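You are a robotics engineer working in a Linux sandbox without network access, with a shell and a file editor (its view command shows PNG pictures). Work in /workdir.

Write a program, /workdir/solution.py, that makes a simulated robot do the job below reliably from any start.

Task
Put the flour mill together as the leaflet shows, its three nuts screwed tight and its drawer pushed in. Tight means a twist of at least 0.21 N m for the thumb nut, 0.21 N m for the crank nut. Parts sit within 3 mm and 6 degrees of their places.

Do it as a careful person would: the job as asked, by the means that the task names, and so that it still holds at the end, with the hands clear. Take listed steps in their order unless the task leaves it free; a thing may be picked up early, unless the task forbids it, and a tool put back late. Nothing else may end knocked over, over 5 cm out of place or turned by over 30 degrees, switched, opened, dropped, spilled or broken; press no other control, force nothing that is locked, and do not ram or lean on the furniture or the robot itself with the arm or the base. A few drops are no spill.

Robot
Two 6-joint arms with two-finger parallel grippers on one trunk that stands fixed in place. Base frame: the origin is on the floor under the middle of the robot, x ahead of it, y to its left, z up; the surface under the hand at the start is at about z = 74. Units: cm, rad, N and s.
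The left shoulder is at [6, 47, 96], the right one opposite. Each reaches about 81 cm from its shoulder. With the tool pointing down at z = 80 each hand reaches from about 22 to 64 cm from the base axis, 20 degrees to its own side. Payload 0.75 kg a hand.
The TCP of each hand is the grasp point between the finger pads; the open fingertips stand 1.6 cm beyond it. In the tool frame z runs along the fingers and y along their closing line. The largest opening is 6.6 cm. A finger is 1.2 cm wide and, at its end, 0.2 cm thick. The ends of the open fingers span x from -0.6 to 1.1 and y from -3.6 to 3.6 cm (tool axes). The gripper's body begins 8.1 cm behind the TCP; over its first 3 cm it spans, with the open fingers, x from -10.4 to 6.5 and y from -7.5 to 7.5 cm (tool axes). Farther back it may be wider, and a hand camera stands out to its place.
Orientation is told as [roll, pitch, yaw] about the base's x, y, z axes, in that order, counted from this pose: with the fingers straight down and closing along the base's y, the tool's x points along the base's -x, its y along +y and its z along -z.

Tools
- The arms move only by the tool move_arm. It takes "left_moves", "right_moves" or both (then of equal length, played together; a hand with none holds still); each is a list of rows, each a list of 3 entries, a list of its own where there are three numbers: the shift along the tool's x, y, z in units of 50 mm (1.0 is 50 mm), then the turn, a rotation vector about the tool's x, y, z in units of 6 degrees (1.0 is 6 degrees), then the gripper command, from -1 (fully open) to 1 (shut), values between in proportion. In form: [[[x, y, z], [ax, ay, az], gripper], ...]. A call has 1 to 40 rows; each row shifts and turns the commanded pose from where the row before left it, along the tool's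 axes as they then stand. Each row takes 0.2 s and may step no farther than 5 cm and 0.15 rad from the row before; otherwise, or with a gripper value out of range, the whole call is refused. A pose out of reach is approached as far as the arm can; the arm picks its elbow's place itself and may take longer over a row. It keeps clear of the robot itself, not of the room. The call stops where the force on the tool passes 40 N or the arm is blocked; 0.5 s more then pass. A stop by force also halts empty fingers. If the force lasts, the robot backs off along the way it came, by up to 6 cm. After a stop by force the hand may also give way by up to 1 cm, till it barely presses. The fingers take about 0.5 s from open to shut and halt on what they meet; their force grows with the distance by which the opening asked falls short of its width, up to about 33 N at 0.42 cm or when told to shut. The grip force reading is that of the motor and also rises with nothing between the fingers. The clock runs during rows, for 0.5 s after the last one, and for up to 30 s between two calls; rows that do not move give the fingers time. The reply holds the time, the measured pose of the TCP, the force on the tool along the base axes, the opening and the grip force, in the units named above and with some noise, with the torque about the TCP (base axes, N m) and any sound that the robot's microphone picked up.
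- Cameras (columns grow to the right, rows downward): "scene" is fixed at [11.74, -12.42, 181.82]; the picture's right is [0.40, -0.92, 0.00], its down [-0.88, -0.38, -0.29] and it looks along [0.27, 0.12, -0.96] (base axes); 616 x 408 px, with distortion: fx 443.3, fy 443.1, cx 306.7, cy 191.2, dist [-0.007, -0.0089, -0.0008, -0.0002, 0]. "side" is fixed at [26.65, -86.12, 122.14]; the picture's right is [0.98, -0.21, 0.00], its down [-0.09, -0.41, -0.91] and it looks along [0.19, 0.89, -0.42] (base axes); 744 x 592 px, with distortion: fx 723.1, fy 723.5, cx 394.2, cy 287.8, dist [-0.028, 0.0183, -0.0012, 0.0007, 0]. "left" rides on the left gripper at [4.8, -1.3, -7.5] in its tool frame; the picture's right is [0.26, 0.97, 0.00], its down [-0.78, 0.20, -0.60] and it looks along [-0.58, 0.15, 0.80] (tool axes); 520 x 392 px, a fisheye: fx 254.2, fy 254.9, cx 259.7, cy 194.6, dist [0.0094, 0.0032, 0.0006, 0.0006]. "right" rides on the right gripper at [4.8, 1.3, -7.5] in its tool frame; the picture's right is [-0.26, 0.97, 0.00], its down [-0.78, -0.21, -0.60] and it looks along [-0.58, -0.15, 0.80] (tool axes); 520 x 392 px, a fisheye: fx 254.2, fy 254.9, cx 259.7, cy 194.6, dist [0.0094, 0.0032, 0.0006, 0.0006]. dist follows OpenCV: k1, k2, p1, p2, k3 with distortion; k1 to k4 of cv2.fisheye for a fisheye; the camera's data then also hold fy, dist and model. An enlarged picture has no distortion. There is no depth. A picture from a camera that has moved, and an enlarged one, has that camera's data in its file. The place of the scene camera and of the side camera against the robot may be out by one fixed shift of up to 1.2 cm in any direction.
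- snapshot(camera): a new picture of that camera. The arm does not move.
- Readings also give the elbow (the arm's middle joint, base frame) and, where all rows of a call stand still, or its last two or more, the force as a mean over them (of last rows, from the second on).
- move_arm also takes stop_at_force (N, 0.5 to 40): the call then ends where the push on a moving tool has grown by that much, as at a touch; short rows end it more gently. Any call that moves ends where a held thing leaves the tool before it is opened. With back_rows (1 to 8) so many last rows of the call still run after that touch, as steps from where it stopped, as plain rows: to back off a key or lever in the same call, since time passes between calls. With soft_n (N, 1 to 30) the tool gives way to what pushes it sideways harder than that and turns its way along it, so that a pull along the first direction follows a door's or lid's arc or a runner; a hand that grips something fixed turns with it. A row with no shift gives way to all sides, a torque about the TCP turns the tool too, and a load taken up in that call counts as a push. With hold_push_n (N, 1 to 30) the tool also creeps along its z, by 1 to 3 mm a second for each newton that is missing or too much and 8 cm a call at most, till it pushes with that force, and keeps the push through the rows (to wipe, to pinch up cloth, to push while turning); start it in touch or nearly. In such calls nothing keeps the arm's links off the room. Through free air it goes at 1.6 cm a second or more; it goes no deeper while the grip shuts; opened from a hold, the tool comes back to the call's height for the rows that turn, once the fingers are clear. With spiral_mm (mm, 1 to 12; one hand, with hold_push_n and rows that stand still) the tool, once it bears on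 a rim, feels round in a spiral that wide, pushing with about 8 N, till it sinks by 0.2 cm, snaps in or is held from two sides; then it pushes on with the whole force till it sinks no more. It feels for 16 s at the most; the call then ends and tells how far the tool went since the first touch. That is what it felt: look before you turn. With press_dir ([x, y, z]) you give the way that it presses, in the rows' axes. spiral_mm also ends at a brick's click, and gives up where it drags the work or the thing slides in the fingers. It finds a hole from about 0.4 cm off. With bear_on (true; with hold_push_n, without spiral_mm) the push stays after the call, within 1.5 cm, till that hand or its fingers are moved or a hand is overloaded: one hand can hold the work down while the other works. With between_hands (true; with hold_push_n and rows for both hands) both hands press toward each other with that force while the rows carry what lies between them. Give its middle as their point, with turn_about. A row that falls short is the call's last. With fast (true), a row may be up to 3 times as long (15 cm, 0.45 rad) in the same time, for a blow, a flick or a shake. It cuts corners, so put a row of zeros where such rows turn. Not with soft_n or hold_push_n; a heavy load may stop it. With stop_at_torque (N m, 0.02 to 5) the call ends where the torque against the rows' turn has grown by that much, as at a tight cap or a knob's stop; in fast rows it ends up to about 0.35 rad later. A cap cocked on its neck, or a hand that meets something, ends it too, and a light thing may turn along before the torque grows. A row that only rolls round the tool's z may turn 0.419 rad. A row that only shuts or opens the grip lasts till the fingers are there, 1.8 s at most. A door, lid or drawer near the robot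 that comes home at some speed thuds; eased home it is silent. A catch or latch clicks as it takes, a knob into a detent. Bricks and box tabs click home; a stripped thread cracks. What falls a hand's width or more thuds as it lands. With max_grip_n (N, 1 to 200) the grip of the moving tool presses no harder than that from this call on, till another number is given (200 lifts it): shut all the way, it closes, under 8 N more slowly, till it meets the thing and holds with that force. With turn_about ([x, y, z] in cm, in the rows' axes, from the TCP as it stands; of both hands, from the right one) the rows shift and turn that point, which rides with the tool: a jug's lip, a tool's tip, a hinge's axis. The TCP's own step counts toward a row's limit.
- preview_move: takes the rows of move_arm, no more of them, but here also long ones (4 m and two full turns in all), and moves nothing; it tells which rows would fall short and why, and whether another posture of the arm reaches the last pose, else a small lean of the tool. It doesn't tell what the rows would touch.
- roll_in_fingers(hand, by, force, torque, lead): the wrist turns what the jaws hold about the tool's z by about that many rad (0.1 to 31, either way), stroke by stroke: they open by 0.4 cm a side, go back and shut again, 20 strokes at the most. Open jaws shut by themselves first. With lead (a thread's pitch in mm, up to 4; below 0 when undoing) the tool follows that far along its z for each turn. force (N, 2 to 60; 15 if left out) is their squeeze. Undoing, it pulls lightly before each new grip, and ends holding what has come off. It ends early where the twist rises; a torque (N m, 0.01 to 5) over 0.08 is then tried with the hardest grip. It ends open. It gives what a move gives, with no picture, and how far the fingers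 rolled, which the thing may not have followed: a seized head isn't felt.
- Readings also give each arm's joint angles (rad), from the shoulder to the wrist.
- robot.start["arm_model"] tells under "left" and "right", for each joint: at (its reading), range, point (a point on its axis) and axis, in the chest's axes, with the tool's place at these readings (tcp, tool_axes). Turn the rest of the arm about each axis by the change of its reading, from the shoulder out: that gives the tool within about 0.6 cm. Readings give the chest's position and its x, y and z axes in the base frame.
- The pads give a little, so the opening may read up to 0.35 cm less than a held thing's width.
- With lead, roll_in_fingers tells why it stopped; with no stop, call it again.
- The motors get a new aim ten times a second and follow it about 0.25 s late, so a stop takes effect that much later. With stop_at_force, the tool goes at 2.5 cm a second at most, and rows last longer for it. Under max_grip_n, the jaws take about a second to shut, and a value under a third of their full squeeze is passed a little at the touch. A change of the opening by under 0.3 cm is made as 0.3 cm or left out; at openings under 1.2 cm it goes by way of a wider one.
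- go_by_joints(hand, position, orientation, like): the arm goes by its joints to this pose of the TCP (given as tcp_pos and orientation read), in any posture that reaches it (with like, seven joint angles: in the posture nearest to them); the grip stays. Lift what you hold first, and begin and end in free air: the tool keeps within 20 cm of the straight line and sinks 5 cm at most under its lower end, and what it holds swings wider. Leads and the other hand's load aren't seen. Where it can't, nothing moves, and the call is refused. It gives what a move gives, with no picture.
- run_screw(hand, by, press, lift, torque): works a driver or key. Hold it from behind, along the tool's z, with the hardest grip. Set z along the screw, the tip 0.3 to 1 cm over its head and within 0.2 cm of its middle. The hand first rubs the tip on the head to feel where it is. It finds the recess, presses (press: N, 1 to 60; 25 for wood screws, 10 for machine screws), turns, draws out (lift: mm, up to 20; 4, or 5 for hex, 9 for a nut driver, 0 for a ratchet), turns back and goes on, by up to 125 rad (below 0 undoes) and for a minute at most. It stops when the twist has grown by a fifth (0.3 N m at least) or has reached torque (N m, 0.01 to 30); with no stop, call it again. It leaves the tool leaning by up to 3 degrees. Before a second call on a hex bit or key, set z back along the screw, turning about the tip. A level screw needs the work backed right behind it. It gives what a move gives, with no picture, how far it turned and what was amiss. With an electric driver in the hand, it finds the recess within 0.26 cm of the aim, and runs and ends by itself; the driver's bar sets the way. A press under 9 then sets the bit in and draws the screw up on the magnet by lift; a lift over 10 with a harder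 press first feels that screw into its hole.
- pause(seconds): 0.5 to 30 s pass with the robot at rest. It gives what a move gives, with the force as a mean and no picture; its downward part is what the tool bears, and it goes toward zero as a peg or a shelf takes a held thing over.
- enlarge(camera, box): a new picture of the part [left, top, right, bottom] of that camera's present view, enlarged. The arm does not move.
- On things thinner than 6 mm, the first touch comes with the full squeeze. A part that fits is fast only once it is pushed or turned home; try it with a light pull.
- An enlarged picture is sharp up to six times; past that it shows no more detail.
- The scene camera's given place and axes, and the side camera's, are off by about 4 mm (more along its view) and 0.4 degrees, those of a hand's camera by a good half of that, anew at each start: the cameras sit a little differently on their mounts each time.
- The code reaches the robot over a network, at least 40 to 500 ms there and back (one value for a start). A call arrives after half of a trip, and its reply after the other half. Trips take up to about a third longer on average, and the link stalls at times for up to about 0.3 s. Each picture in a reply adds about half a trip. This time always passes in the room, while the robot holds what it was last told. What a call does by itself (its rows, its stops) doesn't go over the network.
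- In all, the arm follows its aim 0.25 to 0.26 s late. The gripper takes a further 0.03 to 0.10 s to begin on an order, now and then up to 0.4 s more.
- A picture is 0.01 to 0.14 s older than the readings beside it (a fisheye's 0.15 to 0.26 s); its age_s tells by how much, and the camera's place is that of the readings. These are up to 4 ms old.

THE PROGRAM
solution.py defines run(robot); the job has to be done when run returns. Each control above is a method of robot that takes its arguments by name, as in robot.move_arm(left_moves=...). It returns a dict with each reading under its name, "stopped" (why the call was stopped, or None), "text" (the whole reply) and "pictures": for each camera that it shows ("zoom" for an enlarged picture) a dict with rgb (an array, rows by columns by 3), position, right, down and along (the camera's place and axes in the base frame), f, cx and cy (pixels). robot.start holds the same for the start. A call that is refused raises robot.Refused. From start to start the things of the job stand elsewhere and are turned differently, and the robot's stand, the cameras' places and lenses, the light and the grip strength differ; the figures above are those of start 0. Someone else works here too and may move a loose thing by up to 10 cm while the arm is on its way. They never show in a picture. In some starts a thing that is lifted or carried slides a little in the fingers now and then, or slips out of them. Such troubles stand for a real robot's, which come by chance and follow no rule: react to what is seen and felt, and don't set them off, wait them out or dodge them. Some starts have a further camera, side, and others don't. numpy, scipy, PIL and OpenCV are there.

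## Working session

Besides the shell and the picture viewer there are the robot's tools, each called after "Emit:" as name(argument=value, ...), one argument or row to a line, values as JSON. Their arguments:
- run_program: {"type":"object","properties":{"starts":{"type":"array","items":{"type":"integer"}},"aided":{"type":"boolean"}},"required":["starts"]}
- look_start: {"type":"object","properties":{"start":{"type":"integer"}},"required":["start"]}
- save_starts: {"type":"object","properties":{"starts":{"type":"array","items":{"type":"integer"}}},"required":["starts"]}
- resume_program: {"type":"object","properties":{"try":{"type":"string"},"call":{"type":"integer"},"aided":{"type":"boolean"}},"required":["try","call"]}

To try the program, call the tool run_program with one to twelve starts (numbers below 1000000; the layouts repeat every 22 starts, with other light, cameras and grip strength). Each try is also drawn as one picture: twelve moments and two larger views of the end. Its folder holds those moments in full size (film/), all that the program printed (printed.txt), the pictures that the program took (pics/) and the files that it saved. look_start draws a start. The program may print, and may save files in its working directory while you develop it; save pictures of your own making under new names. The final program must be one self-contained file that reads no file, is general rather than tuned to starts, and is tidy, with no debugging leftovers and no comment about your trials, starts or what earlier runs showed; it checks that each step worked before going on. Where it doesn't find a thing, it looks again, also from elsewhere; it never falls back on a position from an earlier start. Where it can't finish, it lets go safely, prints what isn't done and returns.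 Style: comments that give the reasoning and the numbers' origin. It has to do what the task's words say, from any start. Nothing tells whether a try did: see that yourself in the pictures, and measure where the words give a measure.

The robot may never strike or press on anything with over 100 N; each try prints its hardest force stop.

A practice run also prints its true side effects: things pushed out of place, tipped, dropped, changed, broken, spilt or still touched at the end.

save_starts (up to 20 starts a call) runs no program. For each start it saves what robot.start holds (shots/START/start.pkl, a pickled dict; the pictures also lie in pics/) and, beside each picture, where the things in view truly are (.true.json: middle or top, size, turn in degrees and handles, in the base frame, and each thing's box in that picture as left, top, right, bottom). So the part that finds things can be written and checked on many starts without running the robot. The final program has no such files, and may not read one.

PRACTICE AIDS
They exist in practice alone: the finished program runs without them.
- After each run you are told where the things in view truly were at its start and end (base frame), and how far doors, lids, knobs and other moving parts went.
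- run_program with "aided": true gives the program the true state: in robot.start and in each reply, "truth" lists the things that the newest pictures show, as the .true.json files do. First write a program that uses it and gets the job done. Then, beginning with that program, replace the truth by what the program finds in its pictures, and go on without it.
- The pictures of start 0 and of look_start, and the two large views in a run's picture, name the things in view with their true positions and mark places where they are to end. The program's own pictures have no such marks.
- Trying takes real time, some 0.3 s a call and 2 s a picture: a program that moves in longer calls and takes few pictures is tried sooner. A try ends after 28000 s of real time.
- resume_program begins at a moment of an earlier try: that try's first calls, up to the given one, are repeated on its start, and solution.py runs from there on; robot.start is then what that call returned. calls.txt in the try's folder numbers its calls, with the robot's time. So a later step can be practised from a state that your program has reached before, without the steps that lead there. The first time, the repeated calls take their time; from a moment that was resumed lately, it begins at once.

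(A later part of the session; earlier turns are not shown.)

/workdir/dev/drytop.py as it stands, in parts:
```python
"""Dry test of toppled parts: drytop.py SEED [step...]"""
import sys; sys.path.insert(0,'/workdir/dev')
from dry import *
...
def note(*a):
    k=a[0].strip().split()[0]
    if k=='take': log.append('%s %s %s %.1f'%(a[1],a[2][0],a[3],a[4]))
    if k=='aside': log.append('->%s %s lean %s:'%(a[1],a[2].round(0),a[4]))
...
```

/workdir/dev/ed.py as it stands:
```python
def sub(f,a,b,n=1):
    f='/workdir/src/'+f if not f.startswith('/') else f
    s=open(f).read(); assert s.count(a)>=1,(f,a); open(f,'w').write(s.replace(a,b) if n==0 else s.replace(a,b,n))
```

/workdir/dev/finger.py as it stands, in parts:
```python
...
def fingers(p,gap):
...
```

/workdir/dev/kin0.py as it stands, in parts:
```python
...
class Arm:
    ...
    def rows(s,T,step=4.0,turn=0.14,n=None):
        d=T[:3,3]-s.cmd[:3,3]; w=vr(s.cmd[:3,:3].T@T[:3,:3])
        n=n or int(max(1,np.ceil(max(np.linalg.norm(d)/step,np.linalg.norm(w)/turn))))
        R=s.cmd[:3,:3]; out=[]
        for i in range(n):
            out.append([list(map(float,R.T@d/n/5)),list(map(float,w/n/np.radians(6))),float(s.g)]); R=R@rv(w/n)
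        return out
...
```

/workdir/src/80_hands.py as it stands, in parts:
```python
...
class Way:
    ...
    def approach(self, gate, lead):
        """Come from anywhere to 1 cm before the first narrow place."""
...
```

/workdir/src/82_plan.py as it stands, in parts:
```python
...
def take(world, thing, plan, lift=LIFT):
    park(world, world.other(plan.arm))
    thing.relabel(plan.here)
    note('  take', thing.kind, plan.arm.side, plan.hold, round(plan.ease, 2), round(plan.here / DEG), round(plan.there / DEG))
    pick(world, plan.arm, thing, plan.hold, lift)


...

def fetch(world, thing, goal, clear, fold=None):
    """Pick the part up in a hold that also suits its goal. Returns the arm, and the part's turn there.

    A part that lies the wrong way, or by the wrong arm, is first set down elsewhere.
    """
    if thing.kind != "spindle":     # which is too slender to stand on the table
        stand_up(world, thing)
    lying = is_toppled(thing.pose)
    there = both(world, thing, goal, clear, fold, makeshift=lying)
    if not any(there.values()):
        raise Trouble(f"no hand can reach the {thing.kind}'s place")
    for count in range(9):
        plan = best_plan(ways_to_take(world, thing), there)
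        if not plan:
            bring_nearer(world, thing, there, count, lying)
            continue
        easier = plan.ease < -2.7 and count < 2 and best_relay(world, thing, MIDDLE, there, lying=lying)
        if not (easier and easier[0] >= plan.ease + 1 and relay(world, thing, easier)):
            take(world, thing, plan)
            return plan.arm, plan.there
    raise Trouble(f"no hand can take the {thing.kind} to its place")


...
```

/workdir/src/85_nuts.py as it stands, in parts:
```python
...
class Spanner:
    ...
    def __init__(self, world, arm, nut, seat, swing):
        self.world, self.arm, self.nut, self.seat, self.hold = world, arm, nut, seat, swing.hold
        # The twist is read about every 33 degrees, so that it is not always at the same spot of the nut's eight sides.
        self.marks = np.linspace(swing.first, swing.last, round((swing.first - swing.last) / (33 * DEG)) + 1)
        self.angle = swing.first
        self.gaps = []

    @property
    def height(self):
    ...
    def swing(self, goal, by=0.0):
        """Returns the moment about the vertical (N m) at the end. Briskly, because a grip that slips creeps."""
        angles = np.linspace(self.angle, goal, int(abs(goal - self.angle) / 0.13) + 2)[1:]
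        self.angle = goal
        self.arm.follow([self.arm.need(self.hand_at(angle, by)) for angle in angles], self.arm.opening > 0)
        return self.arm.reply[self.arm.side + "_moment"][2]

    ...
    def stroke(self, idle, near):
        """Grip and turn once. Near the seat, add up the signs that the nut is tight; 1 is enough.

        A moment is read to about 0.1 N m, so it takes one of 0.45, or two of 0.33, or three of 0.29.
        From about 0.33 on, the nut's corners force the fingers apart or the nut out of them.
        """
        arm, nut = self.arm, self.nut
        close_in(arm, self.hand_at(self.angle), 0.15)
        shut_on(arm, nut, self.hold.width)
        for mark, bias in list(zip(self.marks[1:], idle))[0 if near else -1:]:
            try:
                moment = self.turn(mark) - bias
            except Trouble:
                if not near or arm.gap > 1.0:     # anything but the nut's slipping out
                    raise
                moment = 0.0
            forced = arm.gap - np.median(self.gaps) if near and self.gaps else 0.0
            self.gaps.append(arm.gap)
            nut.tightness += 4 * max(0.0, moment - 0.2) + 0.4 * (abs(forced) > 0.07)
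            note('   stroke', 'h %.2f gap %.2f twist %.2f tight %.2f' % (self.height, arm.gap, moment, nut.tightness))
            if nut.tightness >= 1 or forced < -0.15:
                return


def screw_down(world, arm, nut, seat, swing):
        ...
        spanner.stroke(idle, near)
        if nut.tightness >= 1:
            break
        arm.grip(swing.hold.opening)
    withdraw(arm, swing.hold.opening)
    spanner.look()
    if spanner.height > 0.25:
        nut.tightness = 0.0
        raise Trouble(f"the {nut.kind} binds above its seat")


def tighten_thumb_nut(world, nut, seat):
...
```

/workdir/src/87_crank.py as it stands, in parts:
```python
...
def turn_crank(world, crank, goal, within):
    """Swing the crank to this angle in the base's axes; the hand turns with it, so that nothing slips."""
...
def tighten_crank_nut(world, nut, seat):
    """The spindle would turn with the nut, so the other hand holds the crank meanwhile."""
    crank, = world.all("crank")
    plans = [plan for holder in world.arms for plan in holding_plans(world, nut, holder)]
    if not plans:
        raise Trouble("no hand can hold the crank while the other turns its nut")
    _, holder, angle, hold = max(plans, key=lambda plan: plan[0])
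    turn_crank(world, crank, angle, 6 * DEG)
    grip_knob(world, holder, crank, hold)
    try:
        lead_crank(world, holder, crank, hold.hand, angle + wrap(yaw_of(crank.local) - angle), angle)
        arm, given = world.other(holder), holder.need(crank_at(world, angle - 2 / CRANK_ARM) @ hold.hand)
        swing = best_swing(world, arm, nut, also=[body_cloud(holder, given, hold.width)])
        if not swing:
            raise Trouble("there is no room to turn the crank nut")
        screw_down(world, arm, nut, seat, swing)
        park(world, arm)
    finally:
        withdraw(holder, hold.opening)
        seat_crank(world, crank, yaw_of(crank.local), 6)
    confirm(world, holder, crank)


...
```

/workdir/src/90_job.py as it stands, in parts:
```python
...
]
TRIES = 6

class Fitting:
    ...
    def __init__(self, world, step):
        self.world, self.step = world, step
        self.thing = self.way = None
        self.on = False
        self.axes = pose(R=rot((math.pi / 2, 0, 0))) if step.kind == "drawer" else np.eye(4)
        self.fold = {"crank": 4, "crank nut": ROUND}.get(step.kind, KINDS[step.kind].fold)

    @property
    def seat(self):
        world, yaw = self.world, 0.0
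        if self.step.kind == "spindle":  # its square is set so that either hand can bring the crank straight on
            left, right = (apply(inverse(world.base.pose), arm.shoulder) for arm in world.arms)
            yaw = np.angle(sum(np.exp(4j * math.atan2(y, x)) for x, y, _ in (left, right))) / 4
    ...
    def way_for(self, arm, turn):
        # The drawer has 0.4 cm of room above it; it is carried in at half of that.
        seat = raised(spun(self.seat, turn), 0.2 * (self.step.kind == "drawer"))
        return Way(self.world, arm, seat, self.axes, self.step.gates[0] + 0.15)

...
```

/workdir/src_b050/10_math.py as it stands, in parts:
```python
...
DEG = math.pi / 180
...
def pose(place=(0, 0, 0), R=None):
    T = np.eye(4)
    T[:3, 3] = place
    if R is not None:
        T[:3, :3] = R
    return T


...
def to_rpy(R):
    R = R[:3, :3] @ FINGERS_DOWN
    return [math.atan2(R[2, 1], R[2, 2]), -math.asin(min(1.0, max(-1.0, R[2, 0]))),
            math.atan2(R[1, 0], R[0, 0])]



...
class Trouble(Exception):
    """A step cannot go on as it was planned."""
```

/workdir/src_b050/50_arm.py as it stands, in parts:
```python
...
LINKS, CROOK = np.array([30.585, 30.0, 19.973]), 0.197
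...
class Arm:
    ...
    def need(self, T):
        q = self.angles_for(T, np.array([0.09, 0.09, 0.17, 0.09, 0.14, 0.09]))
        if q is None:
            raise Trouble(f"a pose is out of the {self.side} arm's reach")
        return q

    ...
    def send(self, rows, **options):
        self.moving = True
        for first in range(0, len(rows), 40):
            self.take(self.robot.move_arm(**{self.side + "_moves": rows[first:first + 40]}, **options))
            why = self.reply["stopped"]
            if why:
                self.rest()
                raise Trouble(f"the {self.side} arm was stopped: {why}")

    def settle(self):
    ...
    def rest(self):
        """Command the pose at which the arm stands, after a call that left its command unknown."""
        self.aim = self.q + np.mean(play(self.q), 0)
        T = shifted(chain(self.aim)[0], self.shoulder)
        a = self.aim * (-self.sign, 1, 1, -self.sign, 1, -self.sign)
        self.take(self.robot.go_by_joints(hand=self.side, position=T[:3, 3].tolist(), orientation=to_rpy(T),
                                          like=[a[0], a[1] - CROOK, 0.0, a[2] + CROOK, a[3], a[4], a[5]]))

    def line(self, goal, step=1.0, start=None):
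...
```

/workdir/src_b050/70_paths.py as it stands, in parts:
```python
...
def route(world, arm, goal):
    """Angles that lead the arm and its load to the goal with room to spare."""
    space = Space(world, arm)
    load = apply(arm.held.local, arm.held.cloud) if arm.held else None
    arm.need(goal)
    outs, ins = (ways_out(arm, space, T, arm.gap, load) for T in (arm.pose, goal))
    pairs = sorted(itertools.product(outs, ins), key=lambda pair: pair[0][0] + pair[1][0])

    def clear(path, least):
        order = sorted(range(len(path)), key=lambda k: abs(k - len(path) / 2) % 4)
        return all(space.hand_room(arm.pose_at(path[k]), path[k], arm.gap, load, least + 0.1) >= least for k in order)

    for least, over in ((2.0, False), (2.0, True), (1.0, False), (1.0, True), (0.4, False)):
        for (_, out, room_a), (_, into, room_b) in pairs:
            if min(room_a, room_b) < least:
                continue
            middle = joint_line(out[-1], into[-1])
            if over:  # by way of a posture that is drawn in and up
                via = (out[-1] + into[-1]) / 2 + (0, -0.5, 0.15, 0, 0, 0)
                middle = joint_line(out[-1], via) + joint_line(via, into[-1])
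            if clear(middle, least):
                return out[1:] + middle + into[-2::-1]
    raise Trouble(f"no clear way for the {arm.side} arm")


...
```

```bash
cd /workdir; sed -n 60,135p src/10_math.py; cat > /tmp/e1.py <<'EOF'
import sys; sys.path.insert(0,'/workdir/dev')
from ed import sub
sub('85_nuts.py','''        self.angle = swing.first
        self.gaps = []
''','''        self.angle = swing.first
''')
sub('85_nuts.py','''        A moment is read to about 0.1 N m, so it takes one of 0.45, or two of 0.33, or three of 0.29.
        From about 0.33 on, the nut's corners force the fingers apart or the nut out of them.
        """''','''        A moment is read to about 0.1 N m, so it takes one of 0.45, or two of 0.33, or three of 0.29.
        A nut that stands fast may also work its way out of the fingers.
        """''')
sub('85_nuts.py','''                    raise
                moment = 0.0
            forced = arm.gap - np.median(self.gaps) if near and self.gaps else 0.0
            self.gaps.append(arm.gap)
            nut.tightness += 4 * max(0.0, moment - 0.2) + 0.4 * (abs(forced) > 0.07)
            note('   stroke', 'h %.2f gap %.2f twist %.2f tight %.2f' % (self.height, arm.gap, moment, nut.tightness))
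            if nut.tightness >= 1 or forced < -0.15:
                return
''','''                    raise
                nut.tightness += 0.25
                return
            self.most = max(self.most, moment)
            nut.tightness += 4 * max(0.0, moment - 0.2)
            note('   stroke', 'h %.2f gap %.2f twist %.2f tight %.2f' % (self.height, arm.gap, moment, nut.tightness))
            if nut.tightness >= 1:
                return
''')
sub('85_nuts.py','''        self.angle = swing.first

''','''        self.angle = swing.first
        self.most = 0.0       # the greatest twist felt

''')
sub('85_nuts.py','''        raise Trouble(f"the {nut.kind} binds above its seat")
''','''        raise Trouble(f"the {nut.kind} binds above its seat")
    print(f"A {nut.kind} is tight: it stood a twist of {spanner.most:.2f} N m.")
''')
sub('87_crank.py','''    turn_crank(world, crank, angle, 6 * DEG)''','''    turn_crank(world, crank, angle, 12 * DEG)     # the rest is done in the holding grip''')
sub('70_paths.py','''    raise Trouble(f"no clear way for''','''    raise NoWay(f"no clear way for''')
sub('50_arm.py','''            raise Trouble(f"a pose is out of''','''            raise NoWay(f"a pose is out of''')
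sub('50_arm.py','''            self.take(self.robot.move_arm(**{self.side + "_moves": rows[first:first + 40]}, **options))
            why = self.reply["stopped"]
''','''            try:
                self.take(self.robot.move_arm(**{self.side + "_moves": rows[first:first + 40]}, **options))
                why = self.reply["stopped"]
            except self.robot.Refused as refusal:
                why = f"refused, {refusal}"
''')
sub('50_arm.py','''        self.take(self.robot.go_by_joints(hand=self.side, position=T[:3, 3].tolist(), orientation=to_rpy(T),
                                          like=[a[0], a[1] - CROOK, 0.0, a[2] + CROOK, a[3], a[4], a[5]]))
''','''        with contextlib.suppress(self.robot.Refused):     # then the next moves in free air tell the command
            self.take(self.robot.go_by_joints(hand=self.side, position=T[:3, 3].tolist(), orientation=to_rpy(T),
                                              like=[a[0], a[1] - CROOK, 0.0, a[2] + CROOK, a[3], a[4], a[5]]))
''')
sub('82_plan.py','''def fetch(world, thing, goal, clear, fold=None):
    """Pick the part up in a hold that also suits its goal. Returns the arm, and the part's turn there.

    A part that lies the wrong way, or by the wrong arm, is first set down elsewhere.
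    """''','''def fetch(world, thing, goal, clear, fold=None, failed=()):
    """Pick the part up in a hold that also suits its goal, and return that plan.

    A part that lies the wrong way, or by the wrong arm, is first set down elsewhere.
    The holds of the plans that have `failed` are taken only if there are no others.
    """''')
sub('82_plan.py','''        raise Trouble(f"no hand can reach the {thing.kind}'s place")
''','''        raise Trouble(f"no hand can reach the {thing.kind}'s place")
    for plan in failed:
        if sum(map(len, there.values())) > 1:
            there[plan.arm].pop(plan.hold, None)
''')
sub('82_plan.py','''            return plan.arm, plan.there''','''            return plan''')
sub('90_job.py','''TRIES = 6''','''TRIES = 8''')
sub('90_job.py','''        self.thing = self.way = None
''','''        self.thing = self.plan = self.way = None
        self.failed = []       # plans whose holds did not get the part to its place
''')
sub('90_job.py','''            self.way = None
            self.way = self.way_for(*fetch(world, thing, *self.course, self.fold))
        self.way.approach(gate, self.step.lead)
''','''            self.way = None
            self.plan = fetch(world, thing, *self.course, self.fold, self.failed)
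            self.way = self.way_for(self.plan.arm, self.plan.there)
        try:
            self.way.approach(gate, self.step.lead)
        except NoWay:
            self.way = None                # so the part is set down before the next try
            self.failed.append(self.plan)
            raise
''')
EOF
python3 /tmp/e1.py; grep -n "fetch(" dev/*.py src/*.py; grep -n "class Trouble" -A4 src/*.py
```

```text
def inverse(T):
    return pose(-T[:3, :3].T @ T[:3, 3], T[:3, :3].T)


def twist(six):
    """Shift and rotation vector as a pose."""
    return pose(six[:3], rot(six[3:]))


def untwist(T):
    return np.concatenate([T[:3, 3], rot_vector(T)])


def apply(T, points):
    return np.asarray(points, float) @ T[:3, :3].T + T[:3, 3]


def shifted(T, by):
    return pose(T[:3, 3] + by, T[:3, :3])


def between(A, B, share):
    """The pose that lies this share of the straight way from A to B."""
    turn = rot_vector(A[:3, :3].T @ B[:3, :3])
    return pose(A[:3, 3] + share * (B[:3, 3] - A[:3, 3]), A[:3, :3] @ rot(share * turn))


def yaw_of(T):
    return math.atan2(T[1, 0] - T[0, 1], T[0, 0] + T[1, 1])


def lean_of(T):
    return math.acos(min(1.0, max(-1.0, T[2, 2])))


def tool_axes(heading, tilt, roll=0.0):
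    """Fingers down, then swung out by `tilt` toward `heading`; they close level."""
    return rot((0, 0, heading)) @ rot((0, -tilt, 0)) @ FINGERS_DOWN @ rot((0, 0, roll))


def from_rpy(rpy):
    return rot((0, 0, rpy[2])) @ rot((0, rpy[1], 0)) @ rot((rpy[0], 0, 0)) @ FINGERS_DOWN


def to_rpy(R):
    R = R[:3, :3] @ FINGERS_DOWN
    return [math.atan2(R[2, 1], R[2, 2]), -math.asin(min(1.0, max(-1.0, R[2, 0]))),
            math.atan2(R[1, 0], R[0, 0])]



def adjoint(T):
    """Takes a twist in a child's axes to its parent's, T being the child's pose there."""
    (x, y, z), R = T[:3, 3], T[:3, :3]
    A = np.zeros((6, 6))
    A[:3, :3] = A[3:, 3:] = R
    A[:3, 3:] = np.array([[0, -z, y], [z, 0, -x], [-y, x, 0]]) @ R
    return A


def spun(T, angle):
    """The pose turned about its own z."""
    return T @ flat(0, 0, 0, angle)


def raised(T, by):
    return shifted(T, by * UP)


def sigmas(shift, turn):
    """Six standard deviations; each half is given as one number or three, the turns in degrees."""
    return np.concatenate([np.broadcast_to(shift, 3), np.broadcast_to(turn, 3) * DEG])


class Trouble(Exception):
    """A step cannot go on as it was planned."""
src/82_plan.py:157:def fetch(world, thing, goal, clear, fold=None, failed=()):
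src/90_job.py:92:            self.plan = fetch(world, thing, *self.course, self.fold, self.failed)
src/10_math.py:134:class Trouble(Exception):
src/10_math.py-135-    """A step cannot go on as it was planned."""
```

```bash
cd /workdir; cat src/81_find.py
```

```text
# ---------------------------------------------------------------------------
# Finding things: their outlines and colours are slid over a picture, and the
# best guesses are checked in enlargements
# ---------------------------------------------------------------------------

KIT = ["base", "board", "leaflet", "housing", "drawer", "crank", "hopper", "bridge", "burr", "crank nut",
       "spindle", "spacer", "spacer", "bushing", "bushing", "thumb nut", "thumb nut"]
# The board's pegs, holes and battens, as the places of the parts' feet in its axes.
BOARD_TOP = 2.0
SLOTS = {"bushing": [(-3, 0, BOARD_TOP), (-9, 0, BOARD_TOP)], "spacer": [(-3, 7.5, BOARD_TOP), (-9, 7.5, BOARD_TOP)],
         "burr": [(4.5, -0.5, BOARD_TOP)], "crank nut": [(9, -7, BOARD_TOP)], "spindle": [(7, 7, 0.4)],
         "bridge": [(-3, -7.5, 2.7)]}
# Colours against the table's, as logarithms: brightness, red over green, green over blue; and their spread.
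BARE = (0, 0, 0), (0.3, 0.1, 0.12)
BLACK = (-0.9, -0.05, -0.08), (0.4, 0.15, 0.2)
STEEL = (-0.3, 0.05, 0.05), (0.6, 0.25, 0.3)      # it mirrors what is around it
WOOD = (-0.15, 0.2, 0.33), (0.35, 0.12, 0.17)
BRASS = (-0.1, 0.12, 0.8), (0.6, 0.17, 0.35)
# A second colour is that of a knob.
COLOURS = {"base": [BLACK], "housing": [BLACK], "bridge": [BLACK], "crank nut": [BLACK], "board": [WOOD],
           "burr": [STEEL], "spindle": [STEEL], "spacer": [STEEL], "thumb nut": [BRASS],
           "drawer": [((-0.55, 0.28, 0.35), (0.5, 0.17, 0.2)), BRASS], "crank": [((-0.6, 0.8, 0), (0.6, 0.35, 0.2)), WOOD],
           "hopper": [((-0.8, 1.1, 0.1), (0.7, 0.45, 0.3))], "bushing": [((0.35, -0.02, 0), (0.3, 0.12, 0.17))],
           "leaflet": [((0.4, -0.03, -0.05), (0.3, 0.12, 0.2))]}
AREA = (24, 78), (-70, 56)      # x and y: what the arms can reach of the table, and the leaflet behind it
GUESSED = sigmas((0.5, 0.5, 0.6), (0.5, 0.5, 4))


def spots(xs, ys, spacing):
    xs, ys = (np.linspace(low, high, math.ceil((high - low) / spacing) + 1) for low, high in (xs, ys))
    return np.array(block(xs, ys, (TABLE,)))


def colours_at(picture, points):
    """The colours at those of the points in the room that are in the picture."""
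    seen = apply(inverse(picture.camera.pose), points)
    pixels = picture.project(seen)
    x, y = np.round(pixels[picture.holds(pixels) & (seen[:, 2] > 0)]).astype(int).T
    return picture.rgb[y, x].astype(np.float32)


def table_colour(picture):
    """Most of the area near the robot is bare table, whatever the light."""
    return np.median(colours_at(picture, spots((34, 56), (-45, 20), 1.0)), 0)


def likeness(rgb, white, colour):
    red, green, blue = np.moveaxis(np.log((rgb + 6.0) / (white + 6.0)), -1, 0)
    off = (np.stack([(red + green + blue) / 3, red - green, green - blue], -1) - colour[0]) / colour[1]
    return np.exp(-0.5 * np.square(off).sum(-1)).astype(np.float32)


def coats(thing, seen, most):
    """For each of its colours, points on the thing's visible faces; `seen` is its pose in the camera's axes."""
    cloud = thing.cloud
    on_knob = {"crank": cloud[:, 2] > 2.2, "drawer": cloud[:, 1] < -4.8}.get(thing.kind, np.zeros(len(cloud), bool))
    groups = [points[::len(points) // most + 1] for points in (cloud[~on_knob], cloud[on_knob]) if len(points)]
    triangles = apply(seen, thing.mesh.triangles)
    return [points[~hidden(apply(seen, points), triangles, 0.25)] for points in groups]


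def blend(body, knob=None):
    """A thing is only as likely as both of its colours are."""
    return body if knob is None else body ** 0.7 * (knob + 0.02) ** 0.3


def ring_around(pixels, pad, count=30):
    corners = pixels[ConvexHull(pixels, qhull_options="QJ").vertices]
    sides = np.roll(corners, -1, 0) - corners
    length = np.linalg.norm(sides, axis=1)
    marks = (np.arange(count) + 0.5) * length.sum() / count
    k = np.searchsorted(np.cumsum(length), marks)
    along = unit(sides[k])
    return corners[k] + (marks - (np.cumsum(length) - length)[k])[:, None] * along + pad * along[:, ::-1] * (1, -1)


class Search:
    """Looking for things in what one camera sees from where it is now."""

    def __init__(self, world, name):
        self.world, self.name = world, name
        self.whole = world.shoot(name)
        self.white = table_colour(self.whole)

    def ground(self, place):
        """The height of what is under a place: the table or the board."""
        on_board = any(board.known and (np.abs(apply(inverse(board.pose), place)[:2]) < (12.5, 11)).all()
                       for board in self.world.all("board"))
        return TABLE + BOARD_TOP * on_board

    def is_taken(self, thing, T):
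        """Whether a known thing fills this place."""
        points = apply(T, thing.cloud[::3])
        for other in self.world.things:
            if other.known and other.kind != "board" and norm(other.pose[:3, 3] - T[:3, 3]) < 30:
                apart = cKDTree(apply(other.pose, other.cloud)).query(points, distance_upper_bound=1)[0]
                if np.mean(apart < 0.5) > 0.25:
                    return True
        return False

    def slid(self, picture, colours, thing, T, reach):
        """The best score within `reach` cm of a pose, and the pose that has it."""
        eye = picture.camera.pose
        seen, shrink = inverse(eye) @ T, picture.width // colours[0].shape[1]
        middle = apply(seen, thing.mesh.middle)
        scale = picture.f / norm(middle)
        points, directions = outline(picture, thing.mesh, seen, None, max(2.0, 0.12 * scale * thing.mesh.radius), 100)
        if len(points) < 12:
            return 0.0, T
        edges, steps = slide_scores(picture, *in_picture(picture, seen, points, directions), reach * scale, shrink)

        def share(layer, pixels):
            return slide([layer] * len(pixels), pixels, reach * scale, shrink)[0] if len(pixels) else 0.3
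        inside = blend(*[share(layer, picture.project(apply(seen, points)))
                         for layer, points in zip(colours, coats(thing, seen, 70))])
        outside = share(colours[0], ring_around(picture.project(apply(seen, points)), 0.4 * scale + 2 * shrink))
        scores = (edges + 0.05) * (inside + 0.05) * (1 - 0.7 * outside)
        row, column = np.unravel_index(scores.argmax(), scores.shape)
        ray = eye[:3, :3] @ picture.ray(picture.project(middle) + steps[[column, row]])
        before = apply(eye, middle)
        return float(scores.max()), shifted(T, eye[:3, 3] + ray * (before[2] - eye[2, 3]) / min(ray[2], -0.05) - before)

    def colour_layers(self, picture, thing):
        """Where the picture has the thing's colours, other than on known things.

        It is shrunk so that a pixel is a twentieth of the thing's radius.
        """
        scale = picture.f / (picture.camera.pose[2, 3] - TABLE)
        shrink = int(np.clip(scale * thing.mesh.radius / 20, 1, 4))
        size = picture.width // shrink, picture.height // shrink
        small, free = cv2.resize(picture.rgb, size, interpolation=cv2.INTER_AREA), np.ones(size[::-1], np.uint8)
        for other in self.world.things:
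            if other.known and other.kind != "board":
                corners = apply(other.seen_from(picture.camera)[0], other.mesh.triangles)
                for triangle in picture.project(corners[corners[:, :, 2].min(1) > 2]) / shrink:
                    cv2.fillConvexPoly(free, np.round(np.clip(triangle, -9999, 9999)).astype(np.int32), 0)
        return [free * likeness(small, self.white, colour) for colour in COLOURS[thing.kind]]

    def in_slots(self, thing):
        colours = self.colour_layers(self.whole, thing)
        return [self.slid(self.whole, colours, thing, spun(board.pose, turn) @ pose(slot), 0.4)
                for board in self.world.all("board") if board.known
                for slot in SLOTS.get(thing.kind, ()) for turn in turns(2)]

    def anywhere(self, picture, thing, area=AREA):
        """Guesses from tiles so small that the thing looks alike all over each."""
        colours, mesh, eye = self.colour_layers(picture, thing), thing.mesh, picture.camera.pose
        tile = (eye[2, 3] - TABLE) / 10 + mesh.radius / 4
        poses = attitudes(thing, max(0.6 / mesh.radius, 0.07), toppled=thing.fell)
        if thing.kind == "leaflet":      # it faces the robot
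            poses = [T for T in poses if abs(yaw_of(T) + math.pi / 2) < 20 * DEG]
        guesses = []
        for spot in spots(*area, tile):
            spot[2] = self.ground(spot)
            around = spot + mesh.middle * UP + spots((-tile, tile), (-tile, tile), 0.4) * (1, 1, 0)
            if likeness(colours_at(picture, around), self.white, COLOURS[thing.kind][0]).sum() < 2 * mesh.radius:
                continue
            for T in poses:
                score, T = self.slid(picture, colours, thing, shifted(T, spot), 0.7 * tile)
                middle = apply(T, mesh.middle)
                rise = self.ground(middle) - spot[2]
                guesses.append((score, shifted(T, rise * (eye[:3, 3] - middle) / (eye[2, 3] - middle[2]))))
        return [guess for guess in guesses if self.may_be_at(thing, guess[1][:3, 3])]

    def may_be_at(self, thing, place):
        """The leaflet stands behind the base, and a board to the right of the base belongs to another kit."""
        world, base = self.world, self.world.base
        if world.table is not None:      # a part may have been moved by 10 cm, but not over the front edge
            return world.on_table(place[None, :2], 14) and place[0] > world.table.min_bound[0] - 6
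        ahead, to_left, _ = place - base.pose[:3, 3]
        return {"leaflet": base.known and ahead > 8, "board": base.known and to_left > 0}.get(thing.kind, True)

    def check(self, thing, guesses, most=5):
        """Enlarge the best guesses; True if the thing is at one of them."""
        world, found, tried = self.world, [], []
        doubt = GUESSED + sigmas(0, (4, 4, 0)) * thing.fell
        for score, T in sorted(guesses, key=lambda guess: -guess[0])[:300]:
            if len(tried) == most or found and (found[0][0] > 0.9 + 0.2 * thing.fell or score < 0.6 * tried[0][0]):
                break
            if any(is_alike(thing, T, other) for _, other in tried) or self.is_taken(thing, T):
                continue
            tried.append((score, T))
            thing.reset(None, T, doubt)
            picture = world.close_up(self.name, thing, border=1.5)
            match = picture and fit(picture, thing.mesh, thing.seen_from(picture.camera)[0], thing.wander(doubt),
                                    world.screens(picture.camera, thing))
            if match:
                there = T @ twist(match.twist)
                faces = zip(coats(thing, inverse(picture.camera.pose) @ there, 600), COLOURS[thing.kind])
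                colour = blend(*[np.append(likeness(colours_at(picture, apply(there, points)), self.white, colour), 0.3).mean()
                                 for points, colour in faces])
                note('    guess', thing.kind, T[:3, 3], round(yaw_of(T) / DEG), round(lean_of(T) / DEG), 'score %.3f merit %.2f colour %.2f n %d' % (score, merit(match), colour, match.count))
                worth = merit(match) + 0.4 * colour      # under 0.4 where there is no such thing
                worth -= 0.25 * any(is_alike(thing, there, other) for other in thing.not_at) + 0.04 * is_toppled(T)
                if worth > 0.47 and merit(match) > 0.3 and colour > 0.15:
                    found = sorted(found + [(worth, T, picture, match)], key=lambda hit: -hit[0])
        if found:
            _, T, picture, match = found[0]
            # The guess came from the same camera, so only the height is known beforehand.
            height = 0.01 if T[2, 3] < TABLE + 0.1 else 0.05
            thing.reset(None, T, sigmas(0, (0, 0, 1 if KINDS[thing.kind].fold == ROUND else 20)))
            thing.loosen(sigmas((10, 10, height), 0.1) + sigmas(0.1, (3, 3, 15 * is_toppled(T))) * thing.fell)
            world.accept(picture, thing, match)
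            thing.known = True
        return thing.known

    def run(self):
        """First in the whole picture, then in enlargements of one stretch of the table after another."""
        world = self.world
        for thing in world.missing():
            if not self.check(thing, self.in_slots(thing), 1):
                self.check(thing, self.anywhere(self.whole, thing), 5 + 5 * thing.fell)
        if world.missing() and not self.whole.camera.arm:
            pictures = [world.shoot(self.name, spots((x - 13, x + 13), (y - 13, y + 13), 6.5))
                        for x, y, _ in spots((34, 54), (-58, 44), 21)]
            for thing in world.missing():
                self.check(thing, [guess for picture in pictures if picture for guess in self.anywhere(picture, thing)])


def is_alike(thing, A, B):
    """Whether two poses are one guess."""
    turn = max(abs(wrap(yaw_of(inverse(A) @ B), 2 * math.pi / KINDS[thing.kind].fold)), lean_of(inverse(A) @ B))
    return norm(apply(A, thing.mesh.middle) - apply(B, thing.mesh.middle)) < 1.5 and turn < 15 * DEG


def lookout(arm, target):
    """A pose well above everything, from which the hand's camera looks toward a place on the table."""
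    way = (target - arm.shoulder) * (1, 1, 0)
    place = arm.shoulder + unit(way) * np.clip(norm(way) - 16, 25, 50)
    return pose((*place[:2], 101), tool_axes(math.atan2(way[1], way[0]), 8 * DEG))


def look_closer(world, thing):
    """From afar a small part that has fallen looks much the same either way up; a hand's camera tells."""
    place, views = apply(thing.pose, thing.mesh.middle), []
    for arm in world.arms:
        space = Space(world, arm, (world.other(arm),))
        for heading, tilt in itertools.product(turns(12), (35, 20)):
            T = backed(pose(place, tool_axes(heading, tilt * DEG)), 7 + thing.mesh.radius)
            views.append((ease(space, [T], WIDEST), tilt / 100, arm, T))
    views = [view for view in views if view[0] is not None]
    if views:
        _, _, arm, T = max(views, key=lambda view: view[0] + view[1])
        park(world, world.other(arm))
        arm.grip(WIDEST)
        travel(world, arm, T)
        thing.known, before = False, thing.pose
        survey(world, arm)
        search, area = Search(world, arm.side), [(v - 1, v + 1) for v in place[:2]]
        guesses = search.anywhere(world.close_up(arm.side, thing, border=2.5), thing, area)
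        if not search.check(thing, [(max([0] + [score for score, _ in guesses]), before)] + guesses, 12):
            thing.not_at.append(before)
            raise Trouble(f"the {thing.kind} is not where it seemed to be")
        note('  closer', thing.kind, thing.pose[:3, 3], round(yaw_of(thing.pose) / DEG), round(lean_of(thing.pose) / DEG))


def faces_front(world, picture):
    """From above the base's ends look alike; but its back is all wood, and its front has wood at the sides only.

    Returns up to 1 where the near end looks as it should, down to -1 where it does not, and 0 in doubt.
    """
    base = world.base
    seen = base.seen_from(picture.camera)[0]
    side = math.copysign(1, inverse(seen)[1, 3])
    screens = np.concatenate([world.screens(picture.camera, base), apply(seen, base.mesh.triangles)])

    def redness(xs):
        points = np.array(block(xs, (5.3 * side,), (1.7, 2.0, 2.3, 2.6, 2.9)))
        red, _, blue = colours_at(picture, apply(base.pose, points[~hidden(apply(seen, points), screens)])).T
        return np.median((red - blue) / (red + blue + 20)) if len(red) > 8 else np.nan
    middle, sides = redness((-1.2, -0.6, 0, 0.6, 1.2)), redness((-6, -5, -4, 4, 5, 6))
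    note('    redness', side, middle, sides)
    return float(side * np.clip(3 * (middle / sides - 0.6), -1, 1)) if sides > 0.12 and np.isfinite(middle) else 0.0


def get_bearings(world):
    """Let each hand see the base from afar, which takes out most of its arm's error before it goes near anything."""
    base = world.base
    park(world, *world.arms)
    if "side" in world.cameras:     # this camera's error, too, has to be known before it can find anything
        for thing in [base, *world.all("board")]:
            world.look("side", thing)
    votes = [faces_front(world, world.close_up("scene", base)), 0.3 * base.pose[0, 1]]   # in doubt it faces the robot
    for arm in world.arms:
        park(world, world.other(arm))
        arm.grip(WIDEST)
        travel(world, arm, lookout(arm, base.pose[:3, 3]))
        picture, seen = survey(world, arm, 48)
        if not seen.get(base):
            confirm(world, arm, base)
        votes.append(faces_front(world, picture))
    if sum(votes) < 0:
        base.relabel(math.pi)


def first_run(marks, flags, default):
    """The first mark from which on three flags are set."""
    return next((mark for k, mark in enumerate(marks) if sum(flags[k:k + 3]) == 3), default)


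def mark_out(world):
    """Find the table's front edge, and the other kit to the right of ours, which also stands on a wooden board."""
    points = np.concatenate([apply(thing.pose, thing.cloud) for thing in world.things if thing.kind != "leaflet"])[:, :2]
    park(world, *world.arms)
    picture, rows = world.shoot("scene"), np.arange(22, 45, 0.5)
    white = table_colour(picture)
    bare = [(likeness(colours_at(picture, spots((x, x), (-25, 20), 0.5)), white, BARE) > 0.3).sum() > 50 for x in rows]
    front = first_run(rows, bare, 45)
    picture, rows = survey(world, world.arms[1], 48)[0], points[:, 1].min() - np.arange(0.5, 25, 0.5)
    white = table_colour(picture)
    wood = [(likeness(colours_at(picture, spots((30, 66), (y, y), 0.5) + BOARD_TOP * UP), white, WOOD) > 0.15).sum() > 16
            for y in rows]
    note('  front', front, 'fence', round(rows[0], 1), first_run(rows, wood, None))
    fence_off(world, points, front, first_run(rows, wood, rows[0] - 4))


def fence_off(world, kit, front, edge):
    """What stands on the other board is up to 11 cm high, and begins 3 cm behind its edge."""
    world.table = ConvexHull(np.concatenate([kit, [(front + 3.5, -25), (front + 3.5, 20)]]))
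    xs = np.arange(26, 70.0)
    world.fence = np.array(block(xs, edge - np.arange(3.0), TABLE + np.arange(3.0))
                           + block(xs, edge - np.array([2.5, 4, 6, 9]), TABLE + np.arange(12.0)))


def find_all(world):
    """Find whatever is not known: from the fixed cameras, and then with the hands' cameras from above."""
    if not world.things:
        world.base = [world.add(kind, KINDS[kind].mesh()) for kind in KIT][0]
    if not world.missing():
        return
    facing = yaw_of(world.base.pose)
    park(world, *world.arms)
    for thing in world.things:     # one thing that has been moved may not be the only one
        if thing.known and thing.parent is None and world.look("scene", thing, PUSHED[:1]) is False:
            thing.known = False
    sought = world.missing()
    for name in ("scene", "side"):
        if world.missing() and name in world.cameras:
            Search(world, name).run()
    toppled = [thing for thing in world.missing() if thing in world.loose() and not thing.fell]
    for thing in toppled:     # something may have knocked it over
        thing.fell = world.table is not None
    if any(thing.fell for thing in toppled):
        Search(world, "scene").run()
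    for y in (0, -25, 25, -50, 45):
        arm = world.arms[y < 0]
        if world.missing():
            park(world, world.other(arm))
            travel(world, arm, lookout(arm, np.array((44.0, y, TABLE))))
            survey(world, arm, 48)
            Search(world, arm.side).run()
    for thing in world.missing():
        if thing.kind not in ("board", "leaflet"):     # the job can be done without these
            raise Trouble(f"the {thing.kind} is nowhere to be seen")
        world.things.remove(thing)
    if world.table is None:
        mark_out(world)
    elif abs(wrap(yaw_of(world.base.pose) - facing)) > math.pi / 2:
        world.base.relabel(math.pi)
    for thing in sought:
        if thing.fell and (thing.mesh.radius < 3 or is_toppled(thing.pose)):
            look_closer(world, thing)
```

```bash
cd /workdir; cat >> src/10_math.py <<'EOF'


class NoWay(Trouble):
    """An arm cannot get to a pose."""
EOF
python3 - <<'EOF'
import sys; sys.path.insert(0,'/workdir/dev')
from ed import sub
sub('10_math.py','''R[0, 0])]



def adjoint''','''R[0, 0])]


def adjoint''')
EOF
cat dev/dry.py | head -80; export OMP_NUM_THREADS=1; (timeout 280 python3 dev/dry.py 11 > /tmp/d11.txt 2>&1 &  timeout 280 python3 dev/dry.py 0 > /tmp/d0.txt 2>&1; wait); tail -n 5 /tmp/d11.txt /tmp/d0.txt | cut -c1-200
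```

```text
"""The whole program without physics: the arms go where they are told.  dry.py SEED[:step] ...; env SHAKE=n moves things at random."""
import sys; sys.path.insert(0,'/workdir/dev')
import lib, layouts, traceback
from lib import *
class Fake:
    def __init__(s,start): s.start=start; s.clock=0
    def __getstate__(s): return dict(clock=s.clock)
W={}
def follow(s,path,free=True,push=None,point=None):
    s.q=np.array(path[-1]); s._pose=None; s.aim=s.q.copy(); s.robot.clock+=0.2*len(path)+0.8
    nut=[t for t in W['w'].things if 'nut' in t.kind and t.parent is W['w'].base]
    s.reply=dict(s.reply); s.reply[s.side+'_moment']=[0,0,0.5*(s.opening==0 and any(t.local[2,3]<{'thumb nut':17.37,'crank nut':20.31}[t.kind] for t in nut))]
def inch(s,way,point,free=True): follow(s,[s.need(shifted(s.pose,way))])
def grip(s,opening,**k): s.opening=min(opening,WIDEST); s.gap=s.opening; s.robot.clock+=1.5
Arm.follow,Arm.inch,Arm.grip=follow,inch,grip
Arm.rest=Arm.relax=Arm.settle=lambda s:None
World.shoot=lambda s,*a,**k:1
def see(s,p,t,moves=()): t.support=1; return True
World.see=see; World.set_camera=lambda s,a:None
def shut(arm,thing,width): arm.opening=0; arm.gap=width
lib.shut_on=shut; lib.has_width=lambda a,w:True; lib.PITCH=0.6
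def find(w):
    W['w']=w; seed=W['seed']
    if not w.things:
        tr=list(layouts.truth_of(seed)); get=lambda n:[t for t in tr if t['name']==n]
        if not get('mill parts board'):
            br,sp=true_pose(get('bridge bar')[0]),true_pose(get('spindle')[0])
            B=min((spun(br,a)@pose((3,7.5,0)) for a in (0,math.pi)),key=lambda B:norm(apply(B,(7,7,0))[:2]-sp[:2,3]))
            tr.append(dict(name='mill parts board',centre=B[:3,3],foot_top_z=[74,76],yaw=yaw_of(B)/DEG,tilt=0))
        if seed==10: tr.append(dict(name='flour mill leaflet',centre=[65.8,-25.8,0],foot_top_z=[74,0],yaw=-90,tilt=0))
        truth_find(w,tr)
        if os.environ.get('SHAKE'): shake(w,seed+1000*int(os.environ['SHAKE']))
        points=np.concatenate([apply(t.pose,t.cloud) for t in w.things if t.kind!='leaflet'])
        lib.fence_off(w,points[:,:2],w.base.pose[0,3]-(17 if seed==10 else 21),min(points[:,1].min()-1,[-59,-56,-65,-51,-51,-69,-65,-50,-54,-65,-71,-71,-56,-61,-62,-60,-70,-60,-56,-52,-59,-61][seed%22]))
    for t in w.things: t.known=True
def shake(w,seed):
    rng=np.random.default_rng(seed)
    for a in w.arms: a.hidden[:]=rng.normal(size=len(HIDDEN))*HIDDEN; a._pose=None
    for t in w.things:
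        if t.kind in ('housing','hopper','crank','drawer','thumb nut'):
            for _ in range(50):
                T=shifted(t.pose@pose(t.mesh.middle*(1,1,0))@flat(0,0,0,rng.uniform(0,6.28))@pose(-t.mesh.middle*(1,1,0)),np.r_[rng.uniform(-7,7,2),0]); p=apply(T,t.cloud)[:,:2]
                o=cKDTree(np.concatenate([apply(u.pose,u.cloud)[:,:2] for u in w.things if u is not t]))
                if p[:,0].min()>25.5 and o.query(p)[0].min()>1.5: t.reset(None,T,PUSHED[0]); break
lib.find_all=find; lib.TRIES=1; lib.get_bearings=lambda w:None
t0=[time.process_time()]
def note(*a):
    if a[0].strip().split()[0] in ('take','aside','base','swing','crank','#####'):
        if a[0]=='#####':
            os.makedirs('/tmp/dry',exist_ok=True)
            for arm in a[2].arms: arm.reply={k:v for k,v in arm.reply.items() if k!='pictures'}
            for c in a[2].cameras.values(): c.lens=None
            pickle.dump(a[2],open('/tmp/dry/%d_%s.pkl'%(W['seed'],a[1].replace(' ','_')),'wb')); a=(a[1],)
        print('  ',*[x.round(0) if isinstance(x,np.ndarray) else x for x in a],'(%.0fs)'%(time.process_time()-t0[0]),flush=True); t0[0]=time.process_time()
lib.note=note
_W=World.__init__; ALL=list(STEPS); _prepare=lib.prepare; _place=lib.place_base
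def get(seed,step):
    w=W['w']=pickle.load(open('/tmp/dry/%d_%s.pkl'%(seed,step),'rb')); W['seed']=seed; return w
def dry(seed,step=None):
    W['seed']=seed; r=Fake(pickle.load(open(f'/workdir/shots/{seed}/start.pkl','rb')))
    def init(s,r): _W(s,r); W['w']=s
    World.__init__=init; lib.World=World; lib.STEPS=ALL; lib.prepare=_prepare; lib.place_base=_place
    if step:
        w=get(seed,step); r=w.robot; lib.World=lambda r:w; lib.prepare=lib.place_base=lambda w:None
        lib.STEPS=ALL[[s.name.replace(' ','_') for s in ALL].index(step):]
    if os.environ.get('BASE'): lib.STEPS=[]; lib.turn_crank=lambda *a:None
    print('=== layout',seed)
    try: lib.run(r)
    except Exception: traceback.print_exc(file=sys.stdout)
    print('clock %.0f'%r.clock)
def why(arm,space,poses,gap):
    out=[]
    for T in poses:
        q=arm.angles_for(T)
        if q is None:
            q,b=unchain(shifted(T,-arm.shoulder)); return 'far%.1f'%b if b else 'j'+''.join(str(k) for k in np.flatnonzero((q<LEAST)|(q>MOST)))
    for k,T in enumerate(poses):
        q=arm.angles_for(T); r=space.hand_room(T,q,gap,most=2.0,low=1.0)
        if r<0.45:
            h=np.concatenate([apply(T,arm.palm_cloud),apply(T,finger_cloud(round(gap,1)))]); d,i=space.tree.query(h)
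==> /tmp/d11.txt <==
     take burr left (-120,35 toll 0.0) -0.53 90 90 (0s)
     take burr right (-105,35 toll 0.0) -1.79 0 270 (2s)
   burr housing (1s)
Stopped: no hand can reach the housing's place. Not done: burr housing, first spacer, second spacer, hopper, bridge, upper bushing, first thumb nut, second thumb nut, crank, crank nut, drawer.
clock 283

==> /tmp/d0.txt <==
A crank nut is tight: it stood a twist of 0.50 N m.
   drawer (0s)
     take drawer right (90,35 toll 0.0) -1.75 0 0 (0s)
The mill is put together.
clock 758
```

```bash
cd /workdir; cat /tmp/d11.txt | cut -c1-200; sed -n 80,120p dev/dry.py
```

```text
=== layout 11
   base move 4.8 1.5 [ 47.  -9. -57.] ['thumb nut'] (9s)
     aside thumb nut [ 37. -27.] 0 0 (2s)
     take thumb nut right (0,35 toll 0.0) -1.27 240 255 (0s)
   lower bushing (2s)
     aside bushing [34.  9.] 0 0 (6s)
     take bushing left (0,35 toll 0.0) -0.65 150 45 (0s)
     take bushing right (0,35 toll 0.0) -1.85 330 90 (1s)
   spindle (1s)
     aside spindle [37.  0.] 45 0 (19s)
     take spindle left (15,42 toll 0.0) -0.57 90 180 (0s)
     take spindle right (150,35 toll 0.1) -0.93 0 270 (3s)
   cone burr (1s)
     aside burr [37.  0.] 23 0 (12s)
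     take burr left (-120,35 toll 0.0) -0.53 90 90 (0s)
     take burr right (-105,35 toll 0.0) -1.79 0 270 (2s)
   burr housing (1s)
Stopped: no hand can reach the housing's place. Not done: burr housing, first spacer, second spacer, hopper, bridge, upper bushing, first thumb nut, second thumb nut, crank, crank nut, drawer.
clock 283
            h=np.concatenate([apply(T,arm.palm_cloud),apply(T,finger_cloud(round(gap,1)))]); d,i=space.tree.query(h)
            if off_shelf(h)<=r+1e-6: return 'shelf'
            if off_shelf(link_spine(arm,q))-LINK_RADIUS<=r+1e-6: return 'shelfL'
            p=space.tree.data[i[d.argmin()]]; return 'room%d(%d,%d,%d)'%(k,*p)
    return '%.1f'%ease(space,poses,gap)
def explain(w,thing,T=None,clear=LIFT,fold=None,every=1):
    T=thing.pose if T is None else T
    for arm in w.arms:
        space=Space(w,arm,without=(thing,w.other(arm))); c=collections.Counter()
        for hold,turn in itertools.product(holds_of(thing.kind),turns(fold or KINDS[thing.kind].fold)):
            hand=spun(T,turn)@hold.hand
            r=why(arm,space,[hand,backed(hand,HOVER/2),backed(hand,HOVER),shifted(hand,clear/2),shifted(hand,clear)],hold.opening)
            if not r.startswith('far') or float(r[3:])<2: c[hold,round(turn/DEG),r]+=1
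        print(arm.side,thing.kind,T[:3,3],round(yaw_of(T)/DEG),*['%s/%d:%s'%(k[0],k[1],k[2]) for k in list(c)[::every]])
if __name__=='__main__':
    for s in sys.argv[1:]: dry(int(s.split(':')[0]),(s.split(':')+[None])[1])
```

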